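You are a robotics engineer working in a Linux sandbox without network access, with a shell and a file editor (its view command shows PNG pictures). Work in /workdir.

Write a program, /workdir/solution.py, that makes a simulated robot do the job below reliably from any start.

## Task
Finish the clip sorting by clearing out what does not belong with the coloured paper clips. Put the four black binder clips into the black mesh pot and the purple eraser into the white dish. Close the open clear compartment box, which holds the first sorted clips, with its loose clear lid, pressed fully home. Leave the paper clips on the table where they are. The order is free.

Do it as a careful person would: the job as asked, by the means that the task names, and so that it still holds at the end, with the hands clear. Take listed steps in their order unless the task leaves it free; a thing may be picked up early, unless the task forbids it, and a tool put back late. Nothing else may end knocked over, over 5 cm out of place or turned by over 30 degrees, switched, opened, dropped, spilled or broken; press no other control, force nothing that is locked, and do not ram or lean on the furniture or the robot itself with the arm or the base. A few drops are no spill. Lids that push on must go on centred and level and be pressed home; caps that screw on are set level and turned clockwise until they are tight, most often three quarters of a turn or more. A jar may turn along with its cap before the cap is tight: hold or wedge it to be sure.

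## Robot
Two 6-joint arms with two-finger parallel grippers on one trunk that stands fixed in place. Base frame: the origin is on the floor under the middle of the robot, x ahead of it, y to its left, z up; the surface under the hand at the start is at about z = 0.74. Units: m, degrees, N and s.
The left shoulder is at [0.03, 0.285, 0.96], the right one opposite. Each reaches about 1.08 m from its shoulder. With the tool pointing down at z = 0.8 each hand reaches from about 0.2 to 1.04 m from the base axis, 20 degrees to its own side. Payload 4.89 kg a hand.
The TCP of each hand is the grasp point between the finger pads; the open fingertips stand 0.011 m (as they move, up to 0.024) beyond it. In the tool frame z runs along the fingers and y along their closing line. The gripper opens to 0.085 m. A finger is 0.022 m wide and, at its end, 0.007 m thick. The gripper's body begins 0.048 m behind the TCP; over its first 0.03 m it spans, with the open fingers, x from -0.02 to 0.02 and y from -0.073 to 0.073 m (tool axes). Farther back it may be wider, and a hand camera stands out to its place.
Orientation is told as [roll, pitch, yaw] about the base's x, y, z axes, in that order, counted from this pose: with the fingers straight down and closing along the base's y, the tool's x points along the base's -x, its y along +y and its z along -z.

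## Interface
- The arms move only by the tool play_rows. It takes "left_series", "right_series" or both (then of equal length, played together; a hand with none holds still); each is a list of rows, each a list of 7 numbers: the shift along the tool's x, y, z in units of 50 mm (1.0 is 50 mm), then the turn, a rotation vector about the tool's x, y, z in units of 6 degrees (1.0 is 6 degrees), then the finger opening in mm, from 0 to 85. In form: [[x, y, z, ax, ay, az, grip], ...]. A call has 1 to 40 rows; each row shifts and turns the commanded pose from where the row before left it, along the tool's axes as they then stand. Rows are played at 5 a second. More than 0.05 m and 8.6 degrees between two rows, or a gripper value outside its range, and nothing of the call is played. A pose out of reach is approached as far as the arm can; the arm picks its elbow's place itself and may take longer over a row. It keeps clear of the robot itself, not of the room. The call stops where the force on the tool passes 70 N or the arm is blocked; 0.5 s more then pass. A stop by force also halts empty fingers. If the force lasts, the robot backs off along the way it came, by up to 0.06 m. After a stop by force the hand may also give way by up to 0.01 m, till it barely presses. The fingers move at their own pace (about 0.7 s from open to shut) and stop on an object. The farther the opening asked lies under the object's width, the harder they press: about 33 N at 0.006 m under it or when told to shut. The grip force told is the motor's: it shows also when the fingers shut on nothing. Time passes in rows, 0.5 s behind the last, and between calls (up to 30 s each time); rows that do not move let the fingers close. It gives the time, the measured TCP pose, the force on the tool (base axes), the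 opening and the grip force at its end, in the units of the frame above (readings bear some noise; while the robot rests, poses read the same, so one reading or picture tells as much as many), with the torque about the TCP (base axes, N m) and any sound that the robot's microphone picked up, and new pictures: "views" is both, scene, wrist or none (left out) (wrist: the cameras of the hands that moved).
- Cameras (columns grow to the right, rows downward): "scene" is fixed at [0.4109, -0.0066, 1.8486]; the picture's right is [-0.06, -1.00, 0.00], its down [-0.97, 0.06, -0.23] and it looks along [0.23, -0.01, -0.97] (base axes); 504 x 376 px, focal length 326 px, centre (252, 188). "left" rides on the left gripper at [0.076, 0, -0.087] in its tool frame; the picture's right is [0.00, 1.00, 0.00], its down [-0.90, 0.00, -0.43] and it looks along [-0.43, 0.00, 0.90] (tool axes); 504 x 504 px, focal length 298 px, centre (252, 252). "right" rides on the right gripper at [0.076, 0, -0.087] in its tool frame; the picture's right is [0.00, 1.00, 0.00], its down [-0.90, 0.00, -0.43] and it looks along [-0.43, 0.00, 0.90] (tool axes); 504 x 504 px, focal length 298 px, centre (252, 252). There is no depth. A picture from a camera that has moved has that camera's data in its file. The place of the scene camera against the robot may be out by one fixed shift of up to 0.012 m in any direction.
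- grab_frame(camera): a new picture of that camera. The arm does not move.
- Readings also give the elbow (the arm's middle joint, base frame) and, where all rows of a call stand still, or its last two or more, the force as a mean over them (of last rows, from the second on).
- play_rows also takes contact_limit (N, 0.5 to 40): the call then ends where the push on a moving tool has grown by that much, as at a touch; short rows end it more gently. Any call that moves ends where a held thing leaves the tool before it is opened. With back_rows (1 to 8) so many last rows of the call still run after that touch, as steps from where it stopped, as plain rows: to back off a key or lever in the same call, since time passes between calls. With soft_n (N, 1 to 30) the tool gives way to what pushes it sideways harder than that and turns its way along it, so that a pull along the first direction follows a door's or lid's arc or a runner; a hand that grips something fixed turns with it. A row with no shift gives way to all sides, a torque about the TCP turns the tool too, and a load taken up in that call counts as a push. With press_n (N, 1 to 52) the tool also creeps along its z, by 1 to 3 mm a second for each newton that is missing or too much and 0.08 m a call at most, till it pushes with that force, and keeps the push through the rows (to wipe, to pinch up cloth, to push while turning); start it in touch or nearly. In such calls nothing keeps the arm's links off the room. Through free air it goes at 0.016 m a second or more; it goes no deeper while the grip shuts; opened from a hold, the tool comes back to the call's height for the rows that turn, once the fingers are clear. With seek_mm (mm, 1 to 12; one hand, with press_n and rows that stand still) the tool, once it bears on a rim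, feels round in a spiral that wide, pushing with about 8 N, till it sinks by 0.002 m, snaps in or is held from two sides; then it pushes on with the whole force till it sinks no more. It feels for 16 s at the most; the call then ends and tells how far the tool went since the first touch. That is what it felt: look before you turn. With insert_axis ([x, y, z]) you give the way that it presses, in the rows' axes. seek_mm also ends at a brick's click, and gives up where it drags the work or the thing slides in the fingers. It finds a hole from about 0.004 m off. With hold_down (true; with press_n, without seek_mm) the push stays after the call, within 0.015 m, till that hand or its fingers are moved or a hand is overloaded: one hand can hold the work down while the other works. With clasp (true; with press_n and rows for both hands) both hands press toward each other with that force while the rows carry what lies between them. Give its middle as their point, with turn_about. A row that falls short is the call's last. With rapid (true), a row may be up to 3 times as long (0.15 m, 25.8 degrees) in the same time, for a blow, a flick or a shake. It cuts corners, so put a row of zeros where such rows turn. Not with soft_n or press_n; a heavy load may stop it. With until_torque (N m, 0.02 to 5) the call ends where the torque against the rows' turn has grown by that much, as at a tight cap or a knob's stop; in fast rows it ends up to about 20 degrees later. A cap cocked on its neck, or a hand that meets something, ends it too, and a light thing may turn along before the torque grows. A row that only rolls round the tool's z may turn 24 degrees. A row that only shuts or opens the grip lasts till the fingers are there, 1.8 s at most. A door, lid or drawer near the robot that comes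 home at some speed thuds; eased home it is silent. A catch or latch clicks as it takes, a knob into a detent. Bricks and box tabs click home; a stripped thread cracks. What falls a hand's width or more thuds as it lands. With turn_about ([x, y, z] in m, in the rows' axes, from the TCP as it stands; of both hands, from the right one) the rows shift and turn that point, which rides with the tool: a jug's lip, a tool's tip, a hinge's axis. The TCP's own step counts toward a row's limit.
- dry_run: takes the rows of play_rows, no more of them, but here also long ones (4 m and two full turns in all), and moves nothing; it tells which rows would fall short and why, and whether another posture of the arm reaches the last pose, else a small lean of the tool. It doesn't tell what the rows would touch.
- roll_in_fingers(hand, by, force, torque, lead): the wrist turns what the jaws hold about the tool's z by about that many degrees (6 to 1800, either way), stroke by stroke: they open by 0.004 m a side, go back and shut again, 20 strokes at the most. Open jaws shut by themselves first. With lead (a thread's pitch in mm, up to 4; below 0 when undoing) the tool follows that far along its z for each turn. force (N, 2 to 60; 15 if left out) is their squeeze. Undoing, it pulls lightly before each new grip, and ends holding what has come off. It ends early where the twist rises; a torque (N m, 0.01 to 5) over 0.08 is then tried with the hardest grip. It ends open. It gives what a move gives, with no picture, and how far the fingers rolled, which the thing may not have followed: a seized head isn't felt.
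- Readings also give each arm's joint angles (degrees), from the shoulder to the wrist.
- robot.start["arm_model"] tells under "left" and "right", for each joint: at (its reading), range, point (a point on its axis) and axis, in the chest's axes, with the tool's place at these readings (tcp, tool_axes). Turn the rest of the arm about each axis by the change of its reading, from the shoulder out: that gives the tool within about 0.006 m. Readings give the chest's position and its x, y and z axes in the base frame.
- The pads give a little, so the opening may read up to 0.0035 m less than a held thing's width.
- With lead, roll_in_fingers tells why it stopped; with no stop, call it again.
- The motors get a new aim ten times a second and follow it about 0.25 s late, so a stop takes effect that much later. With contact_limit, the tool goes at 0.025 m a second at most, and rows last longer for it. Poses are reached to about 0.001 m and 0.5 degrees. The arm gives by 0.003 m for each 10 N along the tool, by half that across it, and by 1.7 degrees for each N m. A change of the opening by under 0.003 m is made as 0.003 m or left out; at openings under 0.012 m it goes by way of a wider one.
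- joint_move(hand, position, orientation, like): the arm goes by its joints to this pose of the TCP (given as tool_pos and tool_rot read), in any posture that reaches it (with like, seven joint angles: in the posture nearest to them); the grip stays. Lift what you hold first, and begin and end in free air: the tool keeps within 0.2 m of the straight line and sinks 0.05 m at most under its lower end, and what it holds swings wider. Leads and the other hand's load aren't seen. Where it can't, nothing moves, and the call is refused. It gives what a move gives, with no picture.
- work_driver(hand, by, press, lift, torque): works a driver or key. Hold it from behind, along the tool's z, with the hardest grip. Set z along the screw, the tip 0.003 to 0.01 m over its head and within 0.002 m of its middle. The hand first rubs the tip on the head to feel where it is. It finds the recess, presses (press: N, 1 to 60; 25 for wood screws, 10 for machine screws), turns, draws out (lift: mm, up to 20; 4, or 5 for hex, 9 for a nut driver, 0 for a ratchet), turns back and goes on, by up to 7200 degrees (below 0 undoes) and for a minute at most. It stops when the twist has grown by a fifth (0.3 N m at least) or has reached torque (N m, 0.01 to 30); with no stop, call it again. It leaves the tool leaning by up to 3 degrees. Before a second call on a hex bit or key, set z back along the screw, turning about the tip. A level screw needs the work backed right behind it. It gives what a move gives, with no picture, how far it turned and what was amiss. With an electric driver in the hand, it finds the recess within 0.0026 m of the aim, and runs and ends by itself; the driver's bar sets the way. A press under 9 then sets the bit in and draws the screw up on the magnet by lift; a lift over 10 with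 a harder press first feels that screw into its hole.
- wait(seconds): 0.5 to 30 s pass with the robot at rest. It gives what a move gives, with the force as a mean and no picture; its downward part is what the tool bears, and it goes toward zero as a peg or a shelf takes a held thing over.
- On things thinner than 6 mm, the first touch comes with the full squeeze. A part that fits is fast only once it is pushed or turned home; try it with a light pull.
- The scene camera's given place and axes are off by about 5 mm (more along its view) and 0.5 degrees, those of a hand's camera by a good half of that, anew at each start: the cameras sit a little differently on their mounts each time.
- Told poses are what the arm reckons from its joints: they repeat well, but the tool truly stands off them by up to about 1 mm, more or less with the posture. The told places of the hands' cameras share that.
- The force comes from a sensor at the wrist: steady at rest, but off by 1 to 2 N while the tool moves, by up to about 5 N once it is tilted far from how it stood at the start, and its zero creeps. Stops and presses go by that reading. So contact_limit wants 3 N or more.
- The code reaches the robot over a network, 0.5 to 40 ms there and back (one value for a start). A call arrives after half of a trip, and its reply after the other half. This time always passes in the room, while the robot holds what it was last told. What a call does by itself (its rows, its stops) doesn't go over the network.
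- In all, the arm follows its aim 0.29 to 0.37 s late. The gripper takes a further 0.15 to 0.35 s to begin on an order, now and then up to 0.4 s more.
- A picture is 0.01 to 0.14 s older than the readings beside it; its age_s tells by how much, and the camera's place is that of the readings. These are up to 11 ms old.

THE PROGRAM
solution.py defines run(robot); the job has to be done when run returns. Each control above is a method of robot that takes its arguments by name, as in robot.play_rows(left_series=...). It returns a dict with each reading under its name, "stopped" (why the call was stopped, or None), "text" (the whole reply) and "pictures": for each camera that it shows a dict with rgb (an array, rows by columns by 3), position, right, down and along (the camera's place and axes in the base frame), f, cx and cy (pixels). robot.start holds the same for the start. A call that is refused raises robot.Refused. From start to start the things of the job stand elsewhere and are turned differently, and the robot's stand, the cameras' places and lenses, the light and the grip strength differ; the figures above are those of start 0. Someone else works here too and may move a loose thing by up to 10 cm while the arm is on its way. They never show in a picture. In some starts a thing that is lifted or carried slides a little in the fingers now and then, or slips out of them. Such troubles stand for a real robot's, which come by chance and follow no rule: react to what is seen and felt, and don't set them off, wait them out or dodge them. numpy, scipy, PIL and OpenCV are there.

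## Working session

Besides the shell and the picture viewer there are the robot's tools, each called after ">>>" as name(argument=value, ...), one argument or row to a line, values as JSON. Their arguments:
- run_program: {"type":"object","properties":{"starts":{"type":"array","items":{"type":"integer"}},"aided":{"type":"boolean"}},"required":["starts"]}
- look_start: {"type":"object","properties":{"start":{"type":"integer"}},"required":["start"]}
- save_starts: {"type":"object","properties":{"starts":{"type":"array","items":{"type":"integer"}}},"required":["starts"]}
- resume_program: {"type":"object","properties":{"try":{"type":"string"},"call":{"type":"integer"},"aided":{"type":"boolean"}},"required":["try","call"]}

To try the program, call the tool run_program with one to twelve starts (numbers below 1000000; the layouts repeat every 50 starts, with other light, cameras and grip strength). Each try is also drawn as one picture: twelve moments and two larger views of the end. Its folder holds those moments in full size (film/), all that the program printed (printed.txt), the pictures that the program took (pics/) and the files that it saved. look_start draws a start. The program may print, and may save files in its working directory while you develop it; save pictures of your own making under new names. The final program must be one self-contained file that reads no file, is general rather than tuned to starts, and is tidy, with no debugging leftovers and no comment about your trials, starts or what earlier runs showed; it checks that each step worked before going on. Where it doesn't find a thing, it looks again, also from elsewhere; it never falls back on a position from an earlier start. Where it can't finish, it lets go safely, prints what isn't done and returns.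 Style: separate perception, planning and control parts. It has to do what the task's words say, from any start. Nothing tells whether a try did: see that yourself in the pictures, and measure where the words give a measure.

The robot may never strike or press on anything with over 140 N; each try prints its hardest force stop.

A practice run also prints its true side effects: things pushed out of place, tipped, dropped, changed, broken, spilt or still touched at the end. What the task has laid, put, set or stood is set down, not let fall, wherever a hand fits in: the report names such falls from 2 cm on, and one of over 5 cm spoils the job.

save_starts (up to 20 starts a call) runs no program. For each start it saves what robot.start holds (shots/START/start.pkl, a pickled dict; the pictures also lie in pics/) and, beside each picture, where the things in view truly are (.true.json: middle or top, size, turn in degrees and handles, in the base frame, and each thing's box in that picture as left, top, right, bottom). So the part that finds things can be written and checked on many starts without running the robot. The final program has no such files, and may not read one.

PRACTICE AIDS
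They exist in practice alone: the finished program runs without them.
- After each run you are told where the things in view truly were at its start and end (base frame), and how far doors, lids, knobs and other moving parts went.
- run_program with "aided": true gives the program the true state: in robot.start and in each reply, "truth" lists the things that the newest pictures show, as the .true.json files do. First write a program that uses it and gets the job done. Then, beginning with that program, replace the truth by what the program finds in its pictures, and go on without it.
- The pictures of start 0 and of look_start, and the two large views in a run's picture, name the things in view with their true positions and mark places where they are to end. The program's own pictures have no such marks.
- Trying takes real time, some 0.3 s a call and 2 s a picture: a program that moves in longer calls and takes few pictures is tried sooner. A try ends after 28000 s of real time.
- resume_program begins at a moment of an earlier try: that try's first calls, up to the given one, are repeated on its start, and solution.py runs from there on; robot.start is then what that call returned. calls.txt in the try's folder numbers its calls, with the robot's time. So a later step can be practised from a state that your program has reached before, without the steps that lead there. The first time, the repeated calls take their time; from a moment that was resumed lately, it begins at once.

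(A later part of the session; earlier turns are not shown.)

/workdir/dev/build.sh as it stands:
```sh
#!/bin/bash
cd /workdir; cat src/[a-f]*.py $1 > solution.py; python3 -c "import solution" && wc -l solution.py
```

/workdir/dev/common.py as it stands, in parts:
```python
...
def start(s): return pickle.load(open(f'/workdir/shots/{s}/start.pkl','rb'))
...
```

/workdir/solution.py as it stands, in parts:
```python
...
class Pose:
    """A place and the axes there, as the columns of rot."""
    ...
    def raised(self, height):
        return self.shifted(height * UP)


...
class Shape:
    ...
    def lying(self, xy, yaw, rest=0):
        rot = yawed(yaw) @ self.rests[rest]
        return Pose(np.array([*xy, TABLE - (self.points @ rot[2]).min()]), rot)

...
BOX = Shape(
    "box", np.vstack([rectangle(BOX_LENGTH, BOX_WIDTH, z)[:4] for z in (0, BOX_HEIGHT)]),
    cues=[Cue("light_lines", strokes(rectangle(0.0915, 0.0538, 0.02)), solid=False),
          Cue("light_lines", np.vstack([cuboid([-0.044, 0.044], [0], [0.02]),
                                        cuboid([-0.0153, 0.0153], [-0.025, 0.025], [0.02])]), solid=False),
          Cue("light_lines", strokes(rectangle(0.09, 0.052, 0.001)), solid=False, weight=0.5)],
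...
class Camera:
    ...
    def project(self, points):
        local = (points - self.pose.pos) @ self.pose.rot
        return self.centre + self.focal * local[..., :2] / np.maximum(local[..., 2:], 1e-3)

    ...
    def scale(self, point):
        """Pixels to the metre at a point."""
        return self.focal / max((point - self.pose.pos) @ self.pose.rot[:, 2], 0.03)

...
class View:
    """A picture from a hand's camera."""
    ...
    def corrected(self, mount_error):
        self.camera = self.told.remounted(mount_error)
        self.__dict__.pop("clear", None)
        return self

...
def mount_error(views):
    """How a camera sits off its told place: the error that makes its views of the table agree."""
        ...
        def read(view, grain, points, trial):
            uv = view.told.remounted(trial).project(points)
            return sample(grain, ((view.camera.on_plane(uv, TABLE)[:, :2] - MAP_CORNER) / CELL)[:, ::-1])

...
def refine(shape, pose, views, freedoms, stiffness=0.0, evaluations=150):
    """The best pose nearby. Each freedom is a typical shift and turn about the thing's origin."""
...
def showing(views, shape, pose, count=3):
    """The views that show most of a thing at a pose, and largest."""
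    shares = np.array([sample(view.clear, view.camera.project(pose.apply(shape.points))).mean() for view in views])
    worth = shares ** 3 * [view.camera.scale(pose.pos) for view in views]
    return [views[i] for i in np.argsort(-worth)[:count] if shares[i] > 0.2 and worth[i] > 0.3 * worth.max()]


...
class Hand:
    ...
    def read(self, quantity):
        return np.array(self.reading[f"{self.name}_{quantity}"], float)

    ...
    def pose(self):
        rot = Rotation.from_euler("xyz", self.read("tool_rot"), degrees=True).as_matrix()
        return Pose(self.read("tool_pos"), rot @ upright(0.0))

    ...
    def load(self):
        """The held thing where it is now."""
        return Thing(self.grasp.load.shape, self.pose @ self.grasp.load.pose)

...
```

```bash
cd /workdir && sed -n 1400,1740p solution.py
```

```text
        clips = self.candidates(CLIP, [view.without(*opaque) for view in views], 14)
        if self.lookalikes is None:
            self.lookalikes = clips[CLIP_COUNT:]
        clips = [clip for clip in clips if not self.is_lookalike(clip)]
        self.clips_out = min(max(self.clips_out, sum(clip.score > SURE_CLIP for clip in clips)), CLIP_COUNT)
        things += clips[:self.clips_out]

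    def is_lookalike(self, clip):
        return any(clip.distance(other) < 0.02 and clip.score < other.score + 0.15 for other in self.lookalikes)

    def candidates(self, shape, views, count):
        """Things of a shape, best first. A fit counts for less far from the other things or in unseen corners."""
        found = search(shape, views, count)
        middle = np.mean([thing.xy for thing in self.space.things] or [(0.7, 0.0)], axis=0)
        for thing in found:
            thing.score -= max(np.linalg.norm(thing.xy - middle) - 0.55, 0)
            if self.space.table.room_around(thing.pose.pos[None]) < 0:
                thing.score -= 0.3
        return sorted((thing for thing in found if thing.score > shape.least_score), key=lambda thing: -thing.score)

    def lids(self, views):
        """Fits of the lid, best first. If it does not clearly lie on the table, it may have fallen onto the box."""
        boxes = self.space.all(BOX)
        found = [lid for lid in self.candidates(LID, views, 12) if all(lid.distance(box) > 0.05 for box in boxes)]
        if not any(lid.score > SURE_LID for lid in found):
            found += [lid_on_box(box, views) for box in boxes]
        return sorted((lid for lid in found if lid.score > LID.least_score), key=lambda lid: -lid.score)

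    def look(self, hand):
        """Takes a picture, and from it how the load sits in the fingers."""
        view = hand.look()
        if hand.grasp:
            behind = self.space.all(BOX) if hand.grasp.load.shape is LID else []
            load = find_in_hand(hand.grasp.load, view.without(*behind))
            if load.score > (0.45 if load.shape is LID else 0.35):
                hand.grasp.load = load
        return view

    def sighting(self, hand, thing):
        """The thing as a new picture shows it, or None."""
        view = self.look(hand)
        others = [other for other in self.space.without(thing).things if other.shape in (CLIP, ERASER, POT)]
        return find_again(thing, [view], others + ([hand.load] if hand.grasp else []))

    def confirm(self, hand, thing):
        """Looks at a thing from close by, and from higher up if need be. Tells whether it is where it was."""
        seen = self.sighting(hand, thing)
        if seen is None:
            self.travel(hand, hand.pose.raised(0.15), tolerance=0.05)
            seen = self.sighting(hand, thing)
        if seen is None:
            raise Setback(f"the {thing.shape.name} is not where it was")
        stayed = seen.offset(thing) < 0.008
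        thing.pose = seen.pose
        return stayed

    # ------------------------------------------------------------------- moving

    def use(self, hand):
        """Gets the other arm out of the way."""
        for other in self.hands:
            if other is not hand:
                self.withdraw(other, parked(other.arm.side))

    def withdraw(self, hand, goal):
        """Takes an empty hand to a pose high over the table."""
        if np.linalg.norm(hand.pose.pos - goal.pos) < 0.02:
            return
        hand.opening = FULL_OPENING
        if self.space:
            self.travel(hand, goal, tolerance=0.01)
        else:
            hand.move(hand.pose.raised(goal.pos[2] - hand.pose.pos[2]), speed=FREE_SPEED, tolerance=np.inf)
            hand.move(goal, speed=FREE_SPEED, tolerance=0.01)

    def travel(self, hand, goal, tolerance=0.003):
        path = plan_path(hand.arm, self.space, hand.pose, goal, max(hand.opening, hand.width), hand.grasp)
        hand.move(*path, speed=CARRY_SPEED if hand.grasp else FREE_SPEED, tolerance=tolerance)

    def come_down(self, hand, goal):
        """Travels to a low pose. Beside the pot it keeps an eye on that, and gives up if it has a new place."""
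        if not beside_pot(self.space, goal):
            self.travel(hand, goal)
            return True
        pot = self.space.one(POT)
        self.travel(hand, lookout(hand.arm, self.space, goal), tolerance=0.01)
        for stage in (goal.raised(OVER_RIM - goal.pos[2]), goal):
            seen = self.sighting(hand, pot)
            if seen and seen.distance(pot) > 0.015:
                pot.pose = seen.pose
                return False
            if hand.feel(stage):
                raise Setback("the hand met something beside the pot")
        return True

    def pick(self, thing, deliver):
        """Takes a thing up the way its goal needs, after moving it to a better place if need be. Returns the hand."""
        for _ in range(7):
            plan = plan_pick([hand.arm for hand in self.hands], self.space, thing, deliver)
            if plan.grasp is None:
                raise Setback(f"the {thing.shape.name} cannot be reached")
            grasp = plan.grasp
            hand = next(hand for hand in self.hands if hand.arm is grasp.arm)
            self.use(hand)
            hand.opening = FULL_OPENING
            if not (self.come_down(hand, grasp.pose.raised(HOVER)) and self.confirm(hand, thing)):
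                continue
            grasp.pose = thing.pose @ grasp.load.pose.inverse()
            if plan.slide is not None:
                self.draw_clear(hand, thing, plan)
                continue
            self.take(hand, thing, grasp)
            if plan.relay_spot is None:
                return hand
            thing = self.lay_down(hand, plan.relay_spot)
        raise Setback(f"the {thing.shape.name} does not stay where it can be taken")

    def draw_clear(self, hand, thing, plan):
        hand.set_opening(0.0)
        hand.move(plan.grasp.pose.raised(0.015))
        if not hand.feel(plan.grasp.pose.raised(-0.008), force=3, speed=0.01):
            raise Setback(f"the fingertips did not come down on the {thing.shape.name}")
        hand.move(hand.pose.raised(-0.0015), tolerance=0.004)
        start = hand.pose
        hand.feel(hand.aim.shifted(plan.slide), force=15)
        thing.pose = thing.pose.shifted((hand.pose.pos - start.pos) * [1, 1, 0])
        hand.rise(HOVER)

    def take(self, hand, thing, grasp):
        hand.opening = grasp.opening
        hand.move(grasp.pose.raised(0.026))
        self.descend(hand, grasp)
        grasp.pose = hand.pose
        grasp.load.pose = grasp.pose.inverse() @ thing.pose
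        if not hand.close_on(grasp):
            raise Setback(f"the fingers missed the {thing.shape.name}")
        self.space.things.remove(thing)
        hand.rise(HOVER)
        if thing.shape is LID:
            self.check_lid_in_hand(hand)
        else:
            self.look(hand)

    def check_lid_in_hand(self, hand):
        """Makes sure that the fingers hold the lid as planned, and not the box that it may have lain on."""
        box, view = self.space.one(BOX), self.look(hand)
        if box.distance(hand.load) < 0.05:
            seen = find_again(box, [view], [hand.load])
            if seen is None or seen.distance(box) > 0.015:
                hand.feel(hand.grasp.pose.raised(-0.003))
                hand.let_go(GRASP_SLACK)
                raise Setback("the box may have come up with the lid")
        if not hand.grasp.load.score:
            raise Setback("the lid is not seen in the fingers")

    def descend(self, hand, grasp):
        """Brings the open fingers down beside a thing.

        The lid is so flat that the table under it is felt for. After a touch the hand backs off by as much as the
        fingers will grow longer in closing.
        """
        depth = tips_depth(grasp.pose.rot, grasp.width)
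        growth = depth - tips_depth(grasp.pose.rot, grasp.opening)
        near_table = grasp.pose.pos[2] - depth < TABLE + 0.004
        if grasp.load.shape is LID:
            deeper = growth + 0.004 if near_table else 0.002
        else:
            deeper = 0.0
        touched = hand.feel(grasp.pose.raised(-deeper), speed=0.015)
        if touched and hand.pose.pos[2] > grasp.pose.pos[2] + 0.003:
            raise Setback(f"a finger met something beside the {grasp.load.shape.name}")
        if touched:
            hand.move(hand.pose.raised(growth + 0.0012))

    def bring(self, hand, target, deliver, hover):
        """Carries the load over its target until a look shows both as planned. Returns the pose to go down to."""
        for _ in range(5):
            goal, cost = deliver(self.space, hand.grasp)
            if not np.isfinite(cost):
                raise Setback(f"the {target.shape.name} cannot be reached")
            if self.come_down(hand, goal.raised(hover)) and self.confirm(hand, target):
                return deliver(self.space, hand.grasp, goal.rot[None])[0]
        raise Setback(f"the {target.shape.name} does not stay in one place")

    def lay_down(self, hand, spot=None):
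        """Sets the load down on the table: at a spot, or else right under the hand. Returns it as it lies."""
        if spot is not None:
            goal, cost = onto_table(self.space, hand.grasp, spot)
            if np.isfinite(cost) and not self.come_down(hand, goal.raised(HOVER)):
                raise Setback("the pot is not where it was")
        hand.feel(hand.pose.raised(TABLE - 0.004 - hand.load.points[:, 2].min()))
        laid = Thing(hand.load.shape, hand.load.shape.settled(hand.load.pose))
        self.space.things.append(laid)
        hand.let_go(GRASP_SLACK - 0.004)
        hand.rise(HOVER)
        return laid

    # -------------------------------------------------------------------- steps

    def seat_lid(self, hand, home, corner):
        """Hooks the lid over a corner of the box, which lines the two up, and levels it. Tells whether it sits."""
        def tool(dip, outward, height):
            return at_corner(home, corner, dip, outward, height) @ hand.grasp.load.pose.inverse()

        hand.move(tool(1, 0.0025, 0.008))
        if not hand.feel(tool(1, 0.0025, -0.006), force=3, speed=0.005):
            return False
        height = hand.pose.pos[2] - tool(1, 0.0025, 0).pos[2] + 0.0014
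        hand.move(tool(1, 0.0025, height), tool(1, -0.0015, height), speed=0.006)
        if hand.feel(tool(0, -0.0045, height), speed=0.003):
            return False
        touched = hand.feel(hand.pose.raised(-0.005), force=3, speed=0.005)
        return touched and hand.pose.pos[2] < tool(0, 0, height).pos[2] + 0.0017

    def close_box(self, lid):
        box = self.space.one(BOX)
        hand = self.pick(lid, onto_box)
        force = 23
        for corner in np.array([(1, 1), (-1, -1), (1, -1), (-1, 1), (1, 1)]):
            goal = self.bring(hand, box, onto_box, 0.028)
            if self.seat_lid(hand, goal @ hand.grasp.load.pose, corner):
                hand.press(force)
                force += 4
            if self.lid_home:
                break
            hand.rise(0.028)
        else:
            raise Setback("the lid does not snap on")
        box.pose = BOX.settled(hand.load.pose)
        hand.let_go(GRASP_SLACK)
        hand.rise(HOVER)

    def clip_into_pot(self, clip):
        pot = self.space.one(POT)
        hand = self.pick(clip, into_pot)
        for _ in range(3):
            hover = POT_DIP + 0.02 + max(hand.grasp.load.points[:, 2].max() - tip_reach(hand.grasp.width), 0)
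            goal = self.bring(hand, pot, into_pot, hover)
            hand.move(goal.raised(hover))
            hand.feel(goal, force=3)
            seen = self.sighting(hand, pot)
            if hand.pose.pos[2] < goal.pos[2] + 0.008 and seen and seen.distance(pot) < 0.012:
                break
            hand.rise(hover)
        else:
            raise Setback("the binder clip does not go into the pot's mouth")
        hand.let_go(0.005)
        self.clips_out -= 1
        hand.move(goal.raised(hover), tolerance=0.004)
        hand.set_opening(FULL_OPENING)
        strays = search(CLIP, [hand.look().without(*self.space.things)], 3, near=pot.xy)
        if any(stray.score > SURE_CLIP and stray.distance(pot) > POT_RADIUS and not self.is_lookalike(stray)
               for stray in strays):
            raise Setback("a binder clip has come to lie beside the pot")

    def eraser_into_dish(self, eraser):
        dish = self.space.one(DISH)
        hand = self.pick(eraser, into_dish)
        goal = self.bring(hand, dish, into_dish, 0.035)
        hand.move(goal.raised(0.018))
        hand.feel(goal, force=3, speed=0.015)
        hand.let_go(0.006)
        hand.rise(0.035)
        hand.set_opening(FULL_OPENING)
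        self.eraser_in_dish = eraser_lies_in(dish, [hand.look()])
        if not self.eraser_in_dish:
            raise Setback("the eraser is not seen in the dish")

    # ----------------------------------------------------------------- the whole

    def next_step(self):
        """The next thing to move and the step that does it. The lid goes first, so nothing can fall into the box."""
        for shape, target, step in ((LID, BOX, self.close_box), (CLIP, POT, self.clip_into_pot),
                                    (ERASER, DISH, self.eraser_into_dish)):
            if self.space.all(shape) and self.space.all(target) and self.setbacks[shape] < MOST_SETBACKS:
                return min(self.space.all(shape), key=self.space.one(target).distance), step
        return None, None

    def work(self):
        """Takes steps for as long as the last survey shows any, and tells whether there was one."""
        for count in range(MOST_STEPS):
            thing, step = self.next_step()
            if step is None:
                return count > 0
            try:
                step(thing)
            except Setback:
                self.setbacks[thing.shape] += 1
                raise
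        return True

    def recover(self, hand):
        """Frees a hand after a setback: what it still holds is set down, and it goes straight up."""
        if hand.lost_load:
            over_pot = any(hand.load.distance(pot) < POT_INNER_RADIUS for pot in self.space.all(POT))
            if over_pot and hand.load.shape is CLIP:
                self.clips_out -= 1
            hand.grasp = None
        if hand.grasp:
            with suppress(Setback):
                hand.rise(HOVER)
                self.lay_down(hand, free_spot([hand.arm], self.space, hand.pose.pos[:2]))
        with suppress(Setback):
            if hand.grasp:
                self.lay_down(hand)
        hand.grasp = None
        with suppress(Setback):
            if hand.pose.pos[2] < ABOVE_ALL:
                hand.let_go(0.005)
                hand.rise(ABOVE_ALL - hand.pose.pos[2])

    def left_to_do(self):
        parts = [(self.lid_home, "the box is not closed"),
                 (self.clips_out == 0, f"binder clips not known to be in the pot: {self.clips_out}"),
                 (self.eraser_in_dish, "the eraser is not in the dish")]
        return [complaint for done, complaint in parts if not done]

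    def run(self):
        """Surveys and works in turn, until a survey shows the job done or several show nothing more to try."""
        fruitless = 0
        while self.surveys < MOST_STEPS // 2 and fruitless < (MOST_SEARCHES if self.left_to_do() else 1):
            try:
                self.survey()
                fruitless = 0 if self.work() else fruitless + 1
            except Setback as setback:
                print(f"Looking again, since {setback}.")
                fruitless = 0
                for hand in self.hands:
                    self.recover(hand)
        for hand in self.hands:
            with suppress(Setback):
                self.withdraw(hand, parked(hand.arm.side))
        print("Not done: " + "; ".join(self.left_to_do()) + "." if self.left_to_do() else "The job is done.")


def run(robot):
    Job(robot).run()
```

```bash
cd /workdir && tail -n 5 src/c2_fit.py | cat -A | cut -c1-80; head -n 4 src/c3_table.py | cat -A | cut -c1-80
python3 - <<'E'
import re
p='src/c3_table.py'
s=open(p).read().lstrip('\n')
open(p,'w').write(s)
E
dev/build.sh; python3 - <<'E'
import re,ast
s=open('/workdir/solution.py').read()
print([s[:m.start()].count('\n') for m in re.finditer(r'\n{4,}',s)])
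t=ast.parse(s)
names=[n.id for n in ast.walk(t) if isinstance(n,ast.Name) and isinstance(n.ctx,ast.Load)]+[n.attr for n in ast.walk(t) if isinstance(n,ast.Attribute)]
defs=[n.name for n in ast.walk(t) if isinstance(n,(ast.FunctionDef,ast.ClassDef))]+[n.id for n in ast.walk(t) if isinstance(n,ast.Name) and isinstance(n.ctx,ast.Store)]+[a.asname or a.name for n in ast.walk(t) if isinstance(n,(ast.Import,ast.ImportFrom)) for a in n.names]
print(sorted(set(defs)-set(names)))
E
md5sum solution.py; cp solution.py /workdir/dev/final_v1.py
```

```text
            for shift in best_shifts(held, [view], x[None], reach=0.012)]$
    best = max(fits, key=lambda fit: fit.score)$
    return Thing(load.shape, view.tool.inverse() @ best.pose, best.score)$
$
$
$
$
ROOM_CELL, ROOM_POINTS = 5 * CELL, MAP_POINTS[::5, ::5]$
TALLEST = 0.44                              # nothing on the table is taken to b
1734 solution.py
[]
['_', '__init__', 'black', 'purple_or_white', 'wiry']
4041d53e740aa3b02d8c8ecebeb858a1  solution.py
```

>>> run_program(
  starts=[30,31,32,33,34,35,36,37,38,39],
  aided=false,
)

```text
start 30: the program ran to its end; ended at 406 s after 174 calls; force stops 0; side effects: none; picture: runs/036_start30/film.png
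truly, at the start (base frame, m): compartment box middle [0.49, 0.103, 0.75], turned -90.0 degrees; binder clip middle [0.877, -0.071, 0.748], turned 49.0 degrees; pen pot middle [0.588, -0.354, 0.789], turned 127.0 degrees; binder clip middle [0.757, -0.048, 0.748], turned 1.0 degrees; binder clip middle [0.846, 0.187, 0.748], turned -109.0 degrees; binder clip middle [0.605, 0.014, 0.748], turned 116.0 degrees; eraser middle [0.776, 0.204, 0.746], turned 69.0 degrees; weighing dish middle [1.036, -0.266, 0.752], turned -13.0 degrees; tare key middle [0.718, -0.325, 0.757], slid to -0.0 (shut 0.0, open 0.002); power key middle [0.718, -0.245, 0.757], slid to -0.0 (shut 0.0, open 0.002); counting scale middle [0.76, -0.285, 0.751], turned -90.0 degrees; paper clip middle [0.503, 0.131, 0.743], turned -90.0 degrees; paper clip middle [0.477, 0.131, 0.743], turned -90.0 degrees; paper clip middle [0.503, 0.069, 0.743], turned -90.0 degrees; pick-up magnet middle [0.75, -0.51, 0.77], turned -90.0 degrees; paper clip middle [0.477, 0.069, 0.743], turned -90.0 degrees
truly, at the end (base frame, m): compartment box middle [0.495, 0.098, 0.75], turned -90.0 degrees; binder clip middle [0.586, -0.346, 0.764], turned 23.0 degrees; pen pot middle [0.587, -0.356, 0.789], turned 127.0 degrees; binder clip middle [0.578, -0.353, 0.752], turned -16.0 degrees; binder clip middle [0.584, -0.35, 0.776], turned -159.0 degrees; binder clip middle [0.588, -0.355, 0.759], turned 98.0 degrees; eraser middle [1.039, -0.263, 0.761], turned 12.0 degrees; weighing dish middle [1.038, -0.265, 0.752], turned -13.0 degrees
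truly, parts that move: tare key slides from 0 (shut) to 2 (open) mm: -0 at the start, -0 to -0 on the way, -0 at the end; power key slides from 0 (shut) to 2 (open) mm: -0 at the start, -0 to -0 on the way, -0 at the end; blue-edged board turns from 4 (shut) to -50 (open) degrees: 0 at the start, 0 to 0 on the way, 0 at the end
The job is done.

start 31: the program ran to its end; ended at 670 s after 286 calls; force stops 0; side effects: none; picture: runs/036_start31/film.png
truly, at the start (base frame, m): compartment box middle [0.39, 0.103, 0.75], turned -90.0 degrees; binder clip middle [0.765, -0.089, 0.748], turned 119.0 degrees; pen pot middle [0.482, -0.227, 0.789], turned -40.0 degrees; binder clip middle [0.67, -0.019, 0.748], turned -34.0 degrees; binder clip middle [0.741, 0.187, 0.748], turned -107.0 degrees; binder clip middle [0.588, 0.051, 0.748], turned -43.0 degrees; eraser middle [0.682, 0.075, 0.746], turned 126.0 degrees; weighing dish middle [0.922, -0.128, 0.752], turned -114.0 degrees; tare key middle [0.618, -0.325, 0.757], slid to -0.0 (shut 0.0, open 0.002); counting scale middle [0.66, -0.285, 0.751], turned -90.0 degrees; power key middle [0.618, -0.245, 0.757], slid to -0.0 (shut 0.0, open 0.002); short cardboard screen middle [0.938, -0.496, 0.935], turned -90.0 degrees; pick-up magnet middle [0.65, -0.51, 0.77], turned -90.0 degrees; outer white lead middle [0.768, 0.405, 0.743]; inner white lead middle [0.758, 0.428, 0.743]; computer mouse middle [0.85, -0.448, 0.763], turned -82.0 degrees
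truly, at the end (base frame, m): compartment box middle [0.395, 0.099, 0.75], turned -90.0 degrees; binder clip middle [0.488, -0.223, 0.773], turned 114.0 degrees; pen pot middle [0.482, -0.227, 0.789], turned -39.0 degrees; binder clip middle [0.483, -0.226, 0.752], turned -51.0 degrees; binder clip middle [0.486, -0.221, 0.781], turned -149.0 degrees; binder clip middle [0.489, -0.219, 0.76], turned -75.0 degrees; eraser middle [0.923, -0.125, 0.762], turned 53.0 degrees; weighing dish middle [0.924, -0.126, 0.752], turned -113.0 degrees
truly, parts that move: tare key slides from 0 (shut) to 2 (open) mm: -0 at the start, -0 to -0 on the way, -0 at the end; power key slides from 0 (shut) to 2 (open) mm: -0 at the start, -0 to -0 on the way, -0 at the end; blue-edged board turns from 4 (shut) to -50 (open) degrees: 0 at the start, 0 to 0 on the way, 0 at the end
Looking again, since the lid slipped from the fingers.
Looking again, since the binder clip slipped from the fingers.
The job is done.

start 32: the program ran to its end; ended at 424 s after 180 calls; force stops 0; side effects: none; picture: runs/036_start32/film.png
truly, at the start (base frame, m): compartment box middle [0.44, 0.103, 0.75], turned -90.0 degrees; binder clip middle [0.799, -0.112, 0.748], turned 108.0 degrees; pen pot middle [0.557, -0.301, 0.789], turned -152.0 degrees; binder clip middle [0.712, -0.055, 0.748], turned -45.0 degrees; binder clip middle [0.799, 0.17, 0.748], turned -104.0 degrees; binder clip middle [0.579, 0.016, 0.748], turned 128.0 degrees; eraser middle [0.926, 0.191, 0.746], turned 62.0 degrees; weighing dish middle [0.995, -0.116, 0.752], turned -123.0 degrees; paper clip middle [0.453, 0.131, 0.743], turned -90.0 degrees; paper clip middle [0.427, 0.131,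 0.743], turned -90.0 degrees; paper clip middle [0.453, 0.069, 0.743], turned -90.0 degrees; paper clip middle [0.427, 0.069, 0.743], turned -90.0 degrees; box lid middle [0.49, -0.06, 0.743], turned -90.0 degrees; power key middle [0.668, -0.245, 0.757], slid to -0.0 (shut 0.0, open 0.002); tare key middle [0.668, -0.325, 0.757], slid to -0.0 (shut 0.0, open 0.002)
truly, at the end (base frame, m): compartment box middle [0.445, 0.097, 0.75], turned -90.0 degrees; binder clip middle [0.564, -0.292, 0.759], turned 45.0 degrees; pen pot middle [0.557, -0.301, 0.789], turned -152.0 degrees; binder clip middle [0.564, -0.299, 0.752], turned -64.0 degrees; binder clip middle [0.55, -0.303, 0.776], turned -154.0 degrees; binder clip middle [0.549, -0.291, 0.767], turned 107.0 degrees; eraser middle [0.996, -0.116, 0.762], turned -33.0 degrees; weighing dish middle [0.995, -0.116, 0.752], turned -123.0 degrees
truly, parts that move: power key slides from 0 (shut) to 2 (open) mm: -0 at the start, -0 to -0 on the way, -0 at the end; tare key slides from 0 (shut) to 2 (open) mm: -0 at the start, -0 to -0 on the way, -0 at the end; blue-edged board turns from 4 (shut) to -50 (open) degrees: 0 at the start, 0 to 0 on the way, 0 at the end; wide cable flap turns from 0 (shut) to 100 (open) degrees: -0 at the start, -0 to -0 on the way, -0 at the end; narrow cable flap turns from 0 (shut) to 100 (open) degrees: -0 at the start, -0 to -0 on the way, -0 at the end
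The job is done.

start 33: the program ran to its end; ended at 404 s after 183 calls; force stops 0; side effects: none; picture: runs/036_start33/film.png
truly, at the start (base frame, m): compartment box middle [0.49, 0.103, 0.75], turned -90.0 degrees; binder clip middle [0.89, -0.09, 0.748], turned -90.0 degrees; pen pot middle [0.605, -0.356, 0.789], turned -68.0 degrees; binder clip middle [0.8, -0.01, 0.748], turned -60.0 degrees; binder clip middle [0.793, 0.268, 0.748], turned 131.0 degrees; binder clip middle [0.635, 0.01, 0.748], turned 66.0 degrees; eraser middle [0.776, -0.083, 0.746], turned -98.0 degrees; weighing dish middle [0.928, -0.221, 0.752], turned -161.0 degrees; paper clip middle [0.503, 0.13, 0.743], turned -90.0 degrees; paper clip middle [0.477, 0.131, 0.743], turned -90.0 degrees; paper clip middle [0.503, 0.069, 0.743], turned -90.0 degrees; paper clip middle [0.477, 0.069, 0.743], turned -90.0 degrees; power key middle [0.718, -0.245, 0.757], slid to -0.0 (shut 0.0, open 0.002); tare key middle [0.718, -0.325, 0.757], slid to -0.0 (shut 0.0, open 0.002); counting scale middle [0.76, -0.285, 0.751], turned -90.0 degrees; box lid middle [0.54, -0.06, 0.743], turned -90.0 degrees
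truly, at the end (base frame, m): compartment box middle [0.495, 0.098, 0.75], turned -90.0 degrees; binder clip middle [0.609, -0.344, 0.756], turned -93.0 degrees; pen pot middle [0.605, -0.356, 0.789], turned -68.0 degrees; binder clip middle [0.602, -0.354, 0.766], turned -49.0 degrees; binder clip middle [0.609, -0.343, 0.77], turned 60.0 degrees; binder clip middle [0.607, -0.357, 0.752], turned 28.0 degrees; eraser middle [0.928, -0.222, 0.762], turned -113.0 degrees; weighing dish middle [0.928, -0.222, 0.752], turned -161.0 degrees
truly, parts that move: power key slides from 0 (shut) to 2 (open) mm: -0 at the start, -0 to -0 on the way, -0 at the end; tare key slides from 0 (shut) to 2 (open) mm: -0 at the start, -0 to -0 on the way, -0 at the end; blue-edged board turns from 4 (shut) to -50 (open) degrees: 0 at the start, 0 to 0 on the way, 0 at the end
The job is done.

start 34: the program ran to its end; ended at 522 s after 225 calls; force stops 0; side effects: none; picture: runs/036_start34/film.png
truly, at the start (base frame, m): compartment box middle [0.49, 0.153, 0.75], turned -90.0 degrees; binder clip middle [0.862, -0.044, 0.748], turned 153.0 degrees; pen pot middle [0.625, -0.23, 0.789], turned 142.0 degrees; binder clip middle [0.796, 0.028, 0.748], turned 70.0 degrees; binder clip middle [0.834, 0.277, 0.748], turned -155.0 degrees; binder clip middle [0.643, 0.104, 0.748], turned 12.0 degrees; eraser middle [0.736, 0.122, 0.746], turned 178.0 degrees; weighing dish middle [1.051, -0.038, 0.752], turned 21.0 degrees; power key middle [0.718, -0.195, 0.757], slid to -0.0 (shut 0.0, open 0.002); tare key middle [0.718, -0.275, 0.757], slid to -0.0 (shut 0.0, open 0.002); counting scale middle [0.76, -0.235, 0.751], turned -90.0 degrees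; box lid middle [0.54, -0.01, 0.743], turned -90.0 degrees; paper clip middle [0.503, 0.18, 0.743], turned -90.0 degrees; paper clip middle [0.477, 0.181, 0.743], turned -90.0 degrees
truly, at the end (base frame, m): compartment box middle [0.496, 0.149, 0.75], turned -90.0 degrees; binder clip middle [0.614, -0.225, 0.756], turned 155.0 degrees; pen pot middle [0.624, -0.23, 0.789], turned 142.0 degrees; binder clip middle [0.626, -0.229, 0.752], turned 49.0 degrees; binder clip middle [0.63, -0.238, 0.779], turned 149.0 degrees; binder clip middle [0.612, -0.227, 0.766], turned 7.0 degrees; eraser middle [1.052, -0.038, 0.76], turned 111.0 degrees; weighing dish middle [1.051, -0.038, 0.752], turned 21.0 degrees
truly, parts that move: power key slides from 0 (shut) to 2 (open) mm: -0 at the start, -0 to -0 on the way, -0 at the end; tare key slides from 0 (shut) to 2 (open) mm: -0 at the start, -0 to -0 on the way, -0 at the end; blue-edged board turns from 4 (shut) to -50 (open) degrees: 0 at the start, 0 to 0 on the way, 0 at the end; wide cable flap turns from 0 (shut) to 100 (open) degrees: -0 at the start, -0 to -0 on the way, -0 at the end; narrow cable flap turns from 0 (shut) to 100 (open) degrees: -0 at the start, -0 to -0 on the way, -0 at the end
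Looking again, since the binder clip slipped from the fingers.
The job is done.

start 35: the program ran to its end; ended at 477 s after 198 calls; force stops 0; side effects: none; picture: runs/036_start35/film.png
truly, at the start (base frame, m): compartment box middle [0.49, 0.053, 0.75], turned -90.0 degrees; binder clip middle [0.824, -0.118, 0.748], turned 69.0 degrees; pen pot middle [0.477, -0.219, 0.789], turned 73.0 degrees; binder clip middle [0.748, -0.12, 0.748], turned -159.0 degrees; binder clip middle [0.79, 0.177, 0.748], turned 160.0 degrees; binder clip middle [0.604, -0.005, 0.748], turned -87.0 degrees; eraser middle [0.899, 0.131, 0.746], turned 65.0 degrees; weighing dish middle [1.016, -0.29, 0.752], turned -22.0 degrees; box lid middle [0.54, -0.11, 0.743], turned -90.0 degrees; paper clip middle [0.503, 0.08, 0.743], turned -90.0 degrees; paper clip middle [0.477, 0.081, 0.743], turned -90.0 degrees; paper clip middle [0.503, 0.019, 0.743], turned -90.0 degrees; paper clip middle [0.477, 0.019, 0.743], turned -90.0 degrees; power key middle [0.718, -0.295, 0.757], slid to -0.0 (shut 0.0, open 0.002); tare key middle [0.718, -0.375, 0.757], slid to -0.0 (shut 0.0, open 0.002); counting scale middle [0.76, -0.335, 0.751], turned -90.0 degrees
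truly, at the end (base frame, m): compartment box middle [0.49, 0.054, 0.75], turned -90.0 degrees; binder clip middle [0.481, -0.224, 0.765], turned 49.0 degrees; pen pot middle [0.479, -0.218, 0.789], turned 77.0 degrees; binder clip middle [0.49, -0.226, 0.756], turned 163.0 degrees; binder clip middle [0.475, -0.223, 0.77], turned 144.0 degrees; binder clip middle [0.483, -0.217, 0.752], turned -96.0 degrees; eraser middle [1.015, -0.29, 0.762], turned -9.0 degrees; weighing dish middle [1.015, -0.291, 0.752], turned -22.0 degrees
truly, parts that move: power key slides from 0 (shut) to 2 (open) mm: -0 at the start, -0 to -0 on the way, -0 at the end; tare key slides from 0 (shut) to 2 (open) mm: -0 at the start, -0 to -0 on the way, -0 at the end; blue-edged board turns from 4 (shut) to -50 (open) degrees: 0 at the start, 0 to 0 on the way, 0 at the end
The job is done.

start 36: the program ran to its end; ended at 436 s after 184 calls; force stops 0; side effects: none; picture: runs/036_start36/film.png
truly, at the start (base frame, m): compartment box middle [0.44, 0.153, 0.75], turned -90.0 degrees; binder clip middle [0.82, -0.139, 0.748], turned -3.0 degrees; pen pot middle [0.575, -0.232, 0.789], turned 144.0 degrees; binder clip middle [0.733, 0.022, 0.748], turned -22.0 degrees; binder clip middle [0.768, 0.21, 0.748], turned 144.0 degrees; binder clip middle [0.56, 0.055, 0.748], turned 101.0 degrees; eraser middle [0.694, 0.276, 0.746], turned -66.0 degrees; weighing dish middle [1.028, -0.187, 0.752], turned -67.0 degrees; paper clip middle [0.453, 0.181, 0.743], turned -90.0 degrees; paper clip middle [0.427, 0.181, 0.743], turned -90.0 degrees; paper clip middle [0.453, 0.119, 0.743], turned -90.0 degrees; tare key middle [0.668, -0.275, 0.757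], slid to -0.0 (shut 0.0, open 0.002); paper clip middle [0.427, 0.119, 0.743], turned -90.0 degrees; power key middle [0.668, -0.195, 0.757], slid to -0.0 (shut 0.0, open 0.002); counting scale middle [0.71, -0.235, 0.751], turned -90.0 degrees; pick-up magnet middle [0.7, -0.46, 0.77], turned -90.0 degrees
truly, at the end (base frame, m): compartment box middle [0.446, 0.148, 0.75], turned -90.0 degrees; binder clip middle [0.575, -0.23, 0.752], turned -5.0 degrees; pen pot middle [0.575, -0.234, 0.789], turned 141.0 degrees; binder clip middle [0.577, -0.221, 0.757], turned -79.0 degrees; binder clip middle [0.571, -0.224, 0.775], turned 102.0 degrees; binder clip middle [0.583, -0.223, 0.764], turned 30.0 degrees; eraser middle [1.028, -0.187, 0.762], turned 178.0 degrees; weighing dish middle [1.028, -0.187, 0.752], turned -66.0 degrees
truly, parts that move: tare key slides from 0 (shut) to 2 (open) mm: -0 at the start, -0 to -0 on the way, -0 at the end; power key slides from 0 (shut) to 2 (open) mm: -0 at the start, -0 to -0 on the way, -0 at the end; blue-edged board turns from 4 (shut) to -50 (open) degrees: 0 at the start, 0 to 0 on the way, 0 at the end; wide cable flap turns from 0 (shut) to 100 (open) degrees: -0 at the start, -0 to -0 on the way, -0 at the end; narrow cable flap turns from 0 (shut) to 100 (open) degrees: -0 at the start, -0 to -0 on the way, -0 at the end
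The job is done.

start 37: the program ran to its end; ended at 429 s after 186 calls; force stops 0; side effects: none; picture: runs/036_start37/film.png
truly, at the start (base frame, m): compartment box middle [0.49, 0.053, 0.75], turned -90.0 degrees; binder clip middle [0.89, -0.14, 0.748], turned -90.0 degrees; pen pot middle [0.559, -0.229, 0.789], turned -153.0 degrees; binder clip middle [0.836, -0.073, 0.748], turned -76.0 degrees; binder clip middle [0.833, 0.221, 0.748], turned 93.0 degrees; binder clip middle [0.665, -0.005, 0.748], turned -42.0 degrees; eraser middle [0.779, 0.155, 0.746], turned 69.0 degrees; weighing dish middle [1.075, -0.186, 0.752], turned -80.0 degrees; power key middle [0.718, -0.295, 0.757], slid to -0.0 (shut 0.0, open 0.002); tare key middle [0.718, -0.375, 0.757], slid to -0.0 (shut 0.0, open 0.002); counting scale middle [0.76, -0.335, 0.751], turned -90.0 degrees; paper clip middle [0.503, 0.08, 0.743], turned -90.0 degrees; box lid middle [0.54, -0.11, 0.743], turned -90.0 degrees; paper clip middle [0.503, 0.019, 0.743], turned -90.0 degrees; pick-up magnet middle [0.75, -0.56, 0.77], turned -90.0 degrees
truly, at the end (base frame, m): compartment box middle [0.495, 0.048, 0.75], turned -89.0 degrees; binder clip middle [0.57, -0.232, 0.763], turned -106.0 degrees; pen pot middle [0.56, -0.23, 0.789], turned -153.0 degrees; binder clip middle [0.557, -0.225, 0.757], turned -136.0 degrees; binder clip middle [0.566, -0.227, 0.776], turned 53.0 degrees; binder clip middle [0.561, -0.234, 0.752], turned -41.0 degrees; eraser middle [1.077, -0.185, 0.761], turned 10.0 degrees; weighing dish middle [1.076, -0.186, 0.752], turned -80.0 degrees
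truly, parts that move: power key slides from 0 (shut) to 2 (open) mm: -0 at the start, -0 to -0 on the way, -0 at the end; tare key slides from 0 (shut) to 2 (open) mm: -0 at the start, -0 to -0 on the way, -0 at the end; blue-edged board turns from 4 (shut) to -50 (open) degrees: 0 at the start, 0 to 0 on the way, 0 at the end; wide cable flap turns from 0 (shut) to 100 (open) degrees: -0 at the start, -0 to -0 on the way, -0 at the end; narrow cable flap turns from 0 (shut) to 100 (open) degrees: -0 at the start, -0 to -0 on the way, -0 at the end
The job is done.

start 38: the program ran to its end; ended at 420 s after 181 calls; force stops 0; side effects: none; picture: runs/036_start38/film.png
truly, at the start (base frame, m): compartment box middle [0.44, 0.103, 0.75], turned -90.0 degrees; binder clip middle [0.859, -0.084, 0.748], turned -105.0 degrees; pen pot middle [0.513, -0.337, 0.789], turned 3.0 degrees; binder clip middle [0.759, -0.073, 0.748], turned 139.0 degrees; binder clip middle [0.785, 0.238, 0.748], turned 153.0 degrees; binder clip middle [0.569, 0.005, 0.748], turned -140.0 degrees; eraser middle [0.885, 0.213, 0.746], turned 154.0 degrees; weighing dish middle [0.869, -0.163, 0.752], turned 83.0 degrees; tare key middle [0.668, -0.325, 0.757], slid to -0.0 (shut 0.0, open 0.002); power key middle [0.668, -0.245, 0.757], slid to -0.0 (shut 0.0, open 0.002); counting scale middle [0.71, -0.285, 0.751], turned -90.0 degrees; paper clip middle [0.453, 0.131, 0.743], turned -90.0 degrees; paper clip middle [0.427, 0.131, 0.743], turned -90.0 degrees; paper clip middle [0.453, 0.069, 0.743], turned -90.0 degrees; paper clip middle [0.427, 0.069, 0.743], turned -90.0 degrees; pick-up magnet middle [0.7, -0.51, 0.77], turned -90.0 degrees
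truly, at the end (base frame, m): compartment box middle [0.445, 0.098, 0.75], turned -90.0 degrees; binder clip middle [0.51, -0.348, 0.766], turned -129.0 degrees; pen pot middle [0.514, -0.336, 0.789], turned 1.0 degrees; binder clip middle [0.513, -0.347, 0.756], turned 97.0 degrees; binder clip middle [0.506, -0.339, 0.78], turned 106.0 degrees; binder clip middle [0.517, -0.339, 0.752], turned -167.0 degrees; eraser middle [0.871, -0.166, 0.761], turned -148.0 degrees; weighing dish middle [0.868, -0.162, 0.752], turned 85.0 degrees
truly, parts that move: tare key slides from 0 (shut) to 2 (open) mm: -0 at the start, -0 to -0 on the way, -0 at the end; power key slides from 0 (shut) to 2 (open) mm: -0 at the start, -0 to -0 on the way, -0 at the end; blue-edged board turns from 4 (shut) to -50 (open) degrees: 0 at the start, 0 to 0 on the way, 0 at the end; wide cable flap turns from 0 (shut) to 100 (open) degrees: -0 at the start, -0 to -0 on the way, -0 at the end
The job is done.

start 39: the program ran to its end; ended at 399 s after 178 calls; force stops 0; side effects: none; picture: runs/036_start39/film.png
truly, at the start (base frame, m): compartment box middle [0.49, 0.103, 0.75], turned -90.0 degrees; binder clip middle [0.882, -0.071, 0.748], turned 177.0 degrees; pen pot middle [0.516, -0.284, 0.789], turned 2.0 degrees; binder clip middle [0.775, -0.024, 0.748], turned -45.0 degrees; binder clip middle [0.837, 0.194, 0.748], turned 31.0 degrees; binder clip middle [0.661, 0.037, 0.748], turned 1.0 degrees; eraser middle [0.79, 0.046, 0.746], turned -142.0 degrees; weighing dish middle [1.016, -0.149, 0.752], turned 92.0 degrees; tare key middle [0.718, -0.325, 0.757], slid to -0.0 (shut 0.0, open 0.002); power key middle [0.718, -0.245, 0.757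], slid to -0.0 (shut 0.0, open 0.002); counting scale middle [0.76, -0.285, 0.751], turned -90.0 degrees; paper clip middle [0.503, 0.13, 0.743], turned -90.0 degrees; pick-up magnet middle [0.75, -0.51, 0.77], turned -90.0 degrees; paper clip middle [0.477, 0.131, 0.743], turned -90.0 degrees; paper clip middle [0.503, 0.069, 0.743], turned -90.0 degrees; paper clip middle [0.477, 0.069, 0.743], turned -90.0 degrees
truly, at the end (base frame, m): compartment box middle [0.495, 0.098, 0.75], turned -90.0 degrees; binder clip middle [0.524, -0.288, 0.764], turned 131.0 degrees; pen pot middle [0.517, -0.285, 0.789], turned 2.0 degrees; binder clip middle [0.525, -0.276, 0.757], turned -113.0 degrees; binder clip middle [0.516, -0.283, 0.772], turned 14.0 degrees; binder clip middle [0.519, -0.281, 0.752], turned -18.0 degrees; eraser middle [1.018, -0.147, 0.76], turned -153.0 degrees; weighing dish middle [1.017, -0.149, 0.752], turned 92.0 degrees
truly, parts that move: tare key slides from 0 (shut) to 2 (open) mm: -0 at the start, -0 to -0 on the way, -0 at the end; power key slides from 0 (shut) to 2 (open) mm: -0 at the start, -0 to -0 on the way, -0 at the end; blue-edged board turns from 4 (shut) to -50 (open) degrees: 0 at the start, 0 to 0 on the way, 0 at the end
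The job is done.
```

View /workdir/runs/036_start31/film.png

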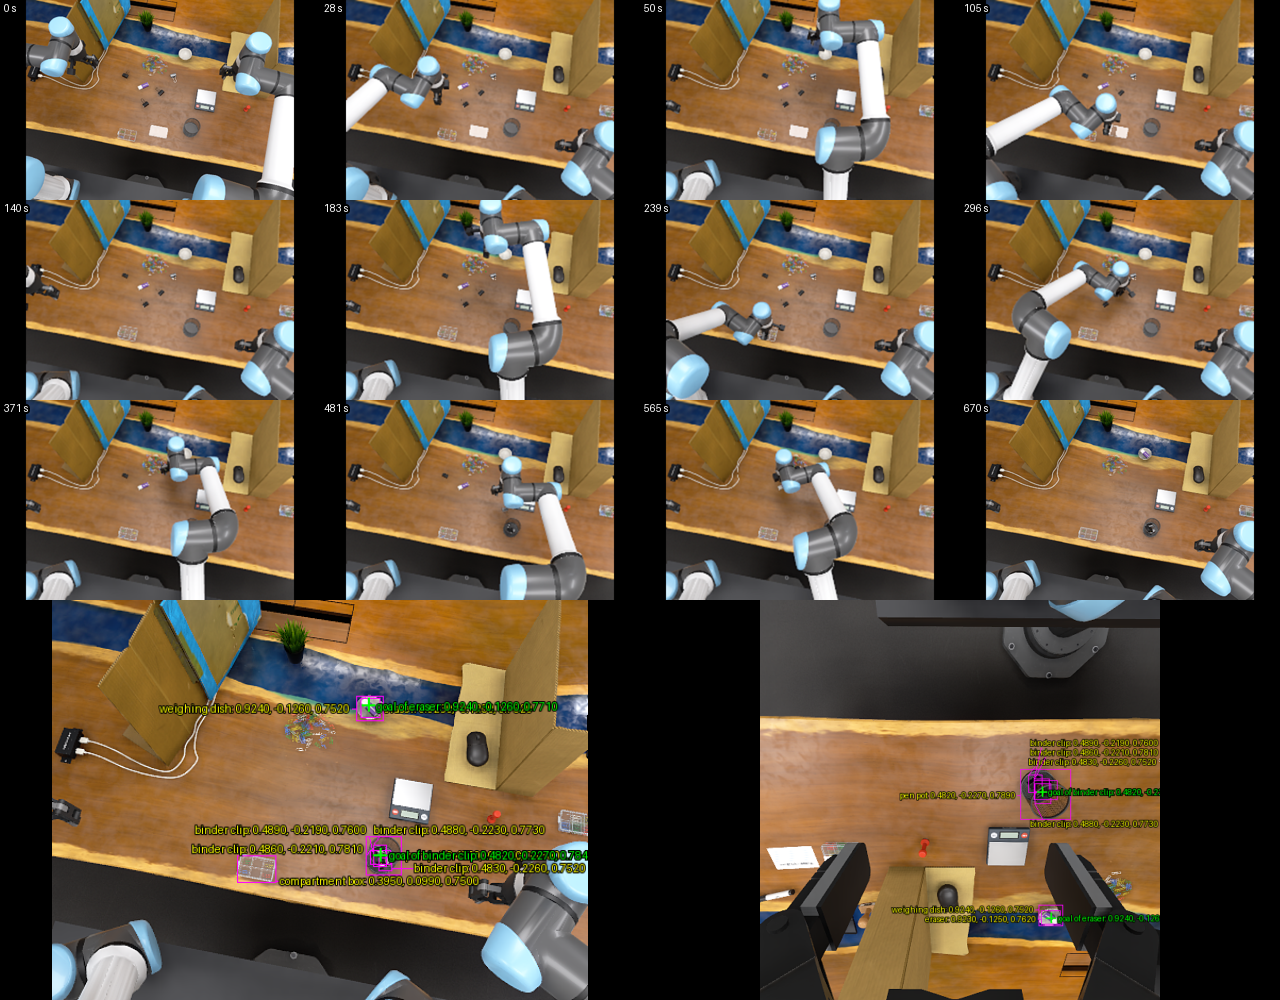

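```bash
cd /workdir && ls runs/036_start31 runs/036_start31/film; ls runs/036_start31/pics | tail -8; tail -3 runs/036_start31/calls.txt | cut -c1-300; grep -c . runs/036_start31/calls.txt; grep -i -n "snap\|press" runs/036_start31/calls.txt | cut -c1-250; cat runs/036_start31/pics/$(ls runs/036_start31/pics | grep json | tail -1)
```

```text
runs/036_start31:
calls.txt
film
film.png
pics
printed.txt
solution.py

runs/036_start31/film:
00_0s.png
01_28s.png
02_50s.png
03_105s.png
04_140s.png
05_183s.png
06_239s.png
07_296s.png
08_371s.png
09_481s.png
10_565s.png
11_670s.png
318_right.json
318_right.png
320_right.json
320_right.png
322_right.json
322_right.png
324_right.json
324_right.png
284 649.3 s play_rows
285 649.3 s grab_frame
286 669.8 s play_rows
286
{"position": [0.3534, -0.1586, 1.1655], "right": [-0.0004, 1.0, 0.0003], "down": [0.9012, 0.0003, 0.4335], "along": [0.4335, 0.0004, -0.9012], "f": 297.6, "cx": 252.0, "cy": 252.0, "age_s": 0.051}
```

```bash
cd /workdir && cat > dev/endcheck.py <<'E'
import sys, glob, json, numpy as np, cv2
sys.path.insert(0,'/workdir')
import solution as S
from PIL import Image
def views_of(run):
    out=[]
    for j in sorted(glob.glob(run+'/pics/*.json')):
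        d=json.load(open(j))
        if 'scene' in j: continue
        d['rgb']=np.array(Image.open(j[:-4]+'png').convert('RGB'))
        ax=np.column_stack([d['right'],d['down'],d['along']])
        camrot=S.Rotation.from_matrix(ax).as_matrix()
        local=S.Rotation.from_matrix(np.array([[0,1,0],[-0.9012,0,-0.4335],[-0.4335,0,0.9012]]).T).as_matrix()
        rot=camrot@local.T
        tool=S.Pose(np.array(d['position'])-rot@[0.076,0,-0.087],rot)
        out.append((j,S.View(d,tool,0.085)))
    return out
rows=[]
for spec in sys.argv[1:]:
    run,x,y=spec.split(':'); xy=np.array([float(x),float(y)])
    vs=views_of('runs/'+run)[-16:]
    last=[]
    for side in ('left','right'):
        v=[v for j,v in vs if side in j.split('/')[-1]]
        e=S.mount_error(v[2:]); last+=[w.corrected(e) for w in v]
    box=S.BOX.lying(xy,np.pi/2)
    near=S.showing(last,S.BOX,box,6)
    # height of the lid's outline by all near views
    best=None
    for z0 in (0.015,0.017,0.019,0.021,0.024):
        f=S.refine(S.LID,box.raised(z0),near,np.diag([.001,.001,.001,.02,.02,.02]),0.002,400)
        if best is None or f.score>best.score: best=f
    tilt=np.degrees(np.arccos(best.pose.rot[2,2]))
    print(run,'lid underside z-table %.4f tilt %.1f off %.4f score %.2f'%(best.pose.pos[2]-S.TABLE,tilt,np.linalg.norm(best.xy-xy),best.score),flush=True)
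    tiles=[]
    for v in near[:2]:
        c=v.camera.project(box.pos+[0,0,.012]); r=0.065*v.camera.scale(box.pos)
        M=np.array([[125/r,0,125-c[0]*125/r],[0,125/r,125-c[1]*125/r]])
        tiles.append(cv2.warpAffine(v.rgb,M,(250,250),flags=cv2.INTER_CUBIC))
    t=np.vstack(tiles+[np.zeros((250,250,3),np.uint8)]*(2-len(tiles))).copy(); cv2.putText(t,run[-2:],(4,16),0,.55,(255,255,0),2)
    rows.append(t)
while len(rows)%5: rows.append(np.zeros_like(rows[0]))
Image.fromarray(np.vstack([np.hstack(rows[i:i+5]) for i in range(0,len(rows),5)])).save('dev/endcheck.png')
E
python3 dev/endcheck.py 036_start30:0.495:0.098 036_start31:0.395:0.099 036_start32:0.445:0.097 036_start33:0.495:0.098 036_start34:0.496:0.149 036_start35:0.49:0.054 036_start36:0.446:0.148 036_start37:0.495:0.048 036_start38:0.445:0.098 036_start39:0.495:0.098
```

```text
036_start30 lid underside z-table 0.0158 tilt 0.7 off 0.0033 score 0.70
036_start31 lid underside z-table 0.0157 tilt 1.1 off 0.0015 score 0.71
036_start32 lid underside z-table 0.0147 tilt 0.5 off 0.0024 score 0.69
036_start33 lid underside z-table 0.0165 tilt 0.9 off 0.0038 score 0.64
036_start34 lid underside z-table 0.0159 tilt 1.4 off 0.0035 score 0.61
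036_start35 lid underside z-table 0.0151 tilt 1.0 off 0.0024 score 0.68
036_start36 lid underside z-table 0.0166 tilt 1.2 off 0.0031 score 0.69
036_start37 lid underside z-table 0.0143 tilt 0.7 off 0.0035 score 0.39
036_start38 lid underside z-table 0.0153 tilt 0.8 off 0.0031 score 0.62
036_start39 lid underside z-table 0.0170 tilt 0.5 off 0.0018 score 0.70
```

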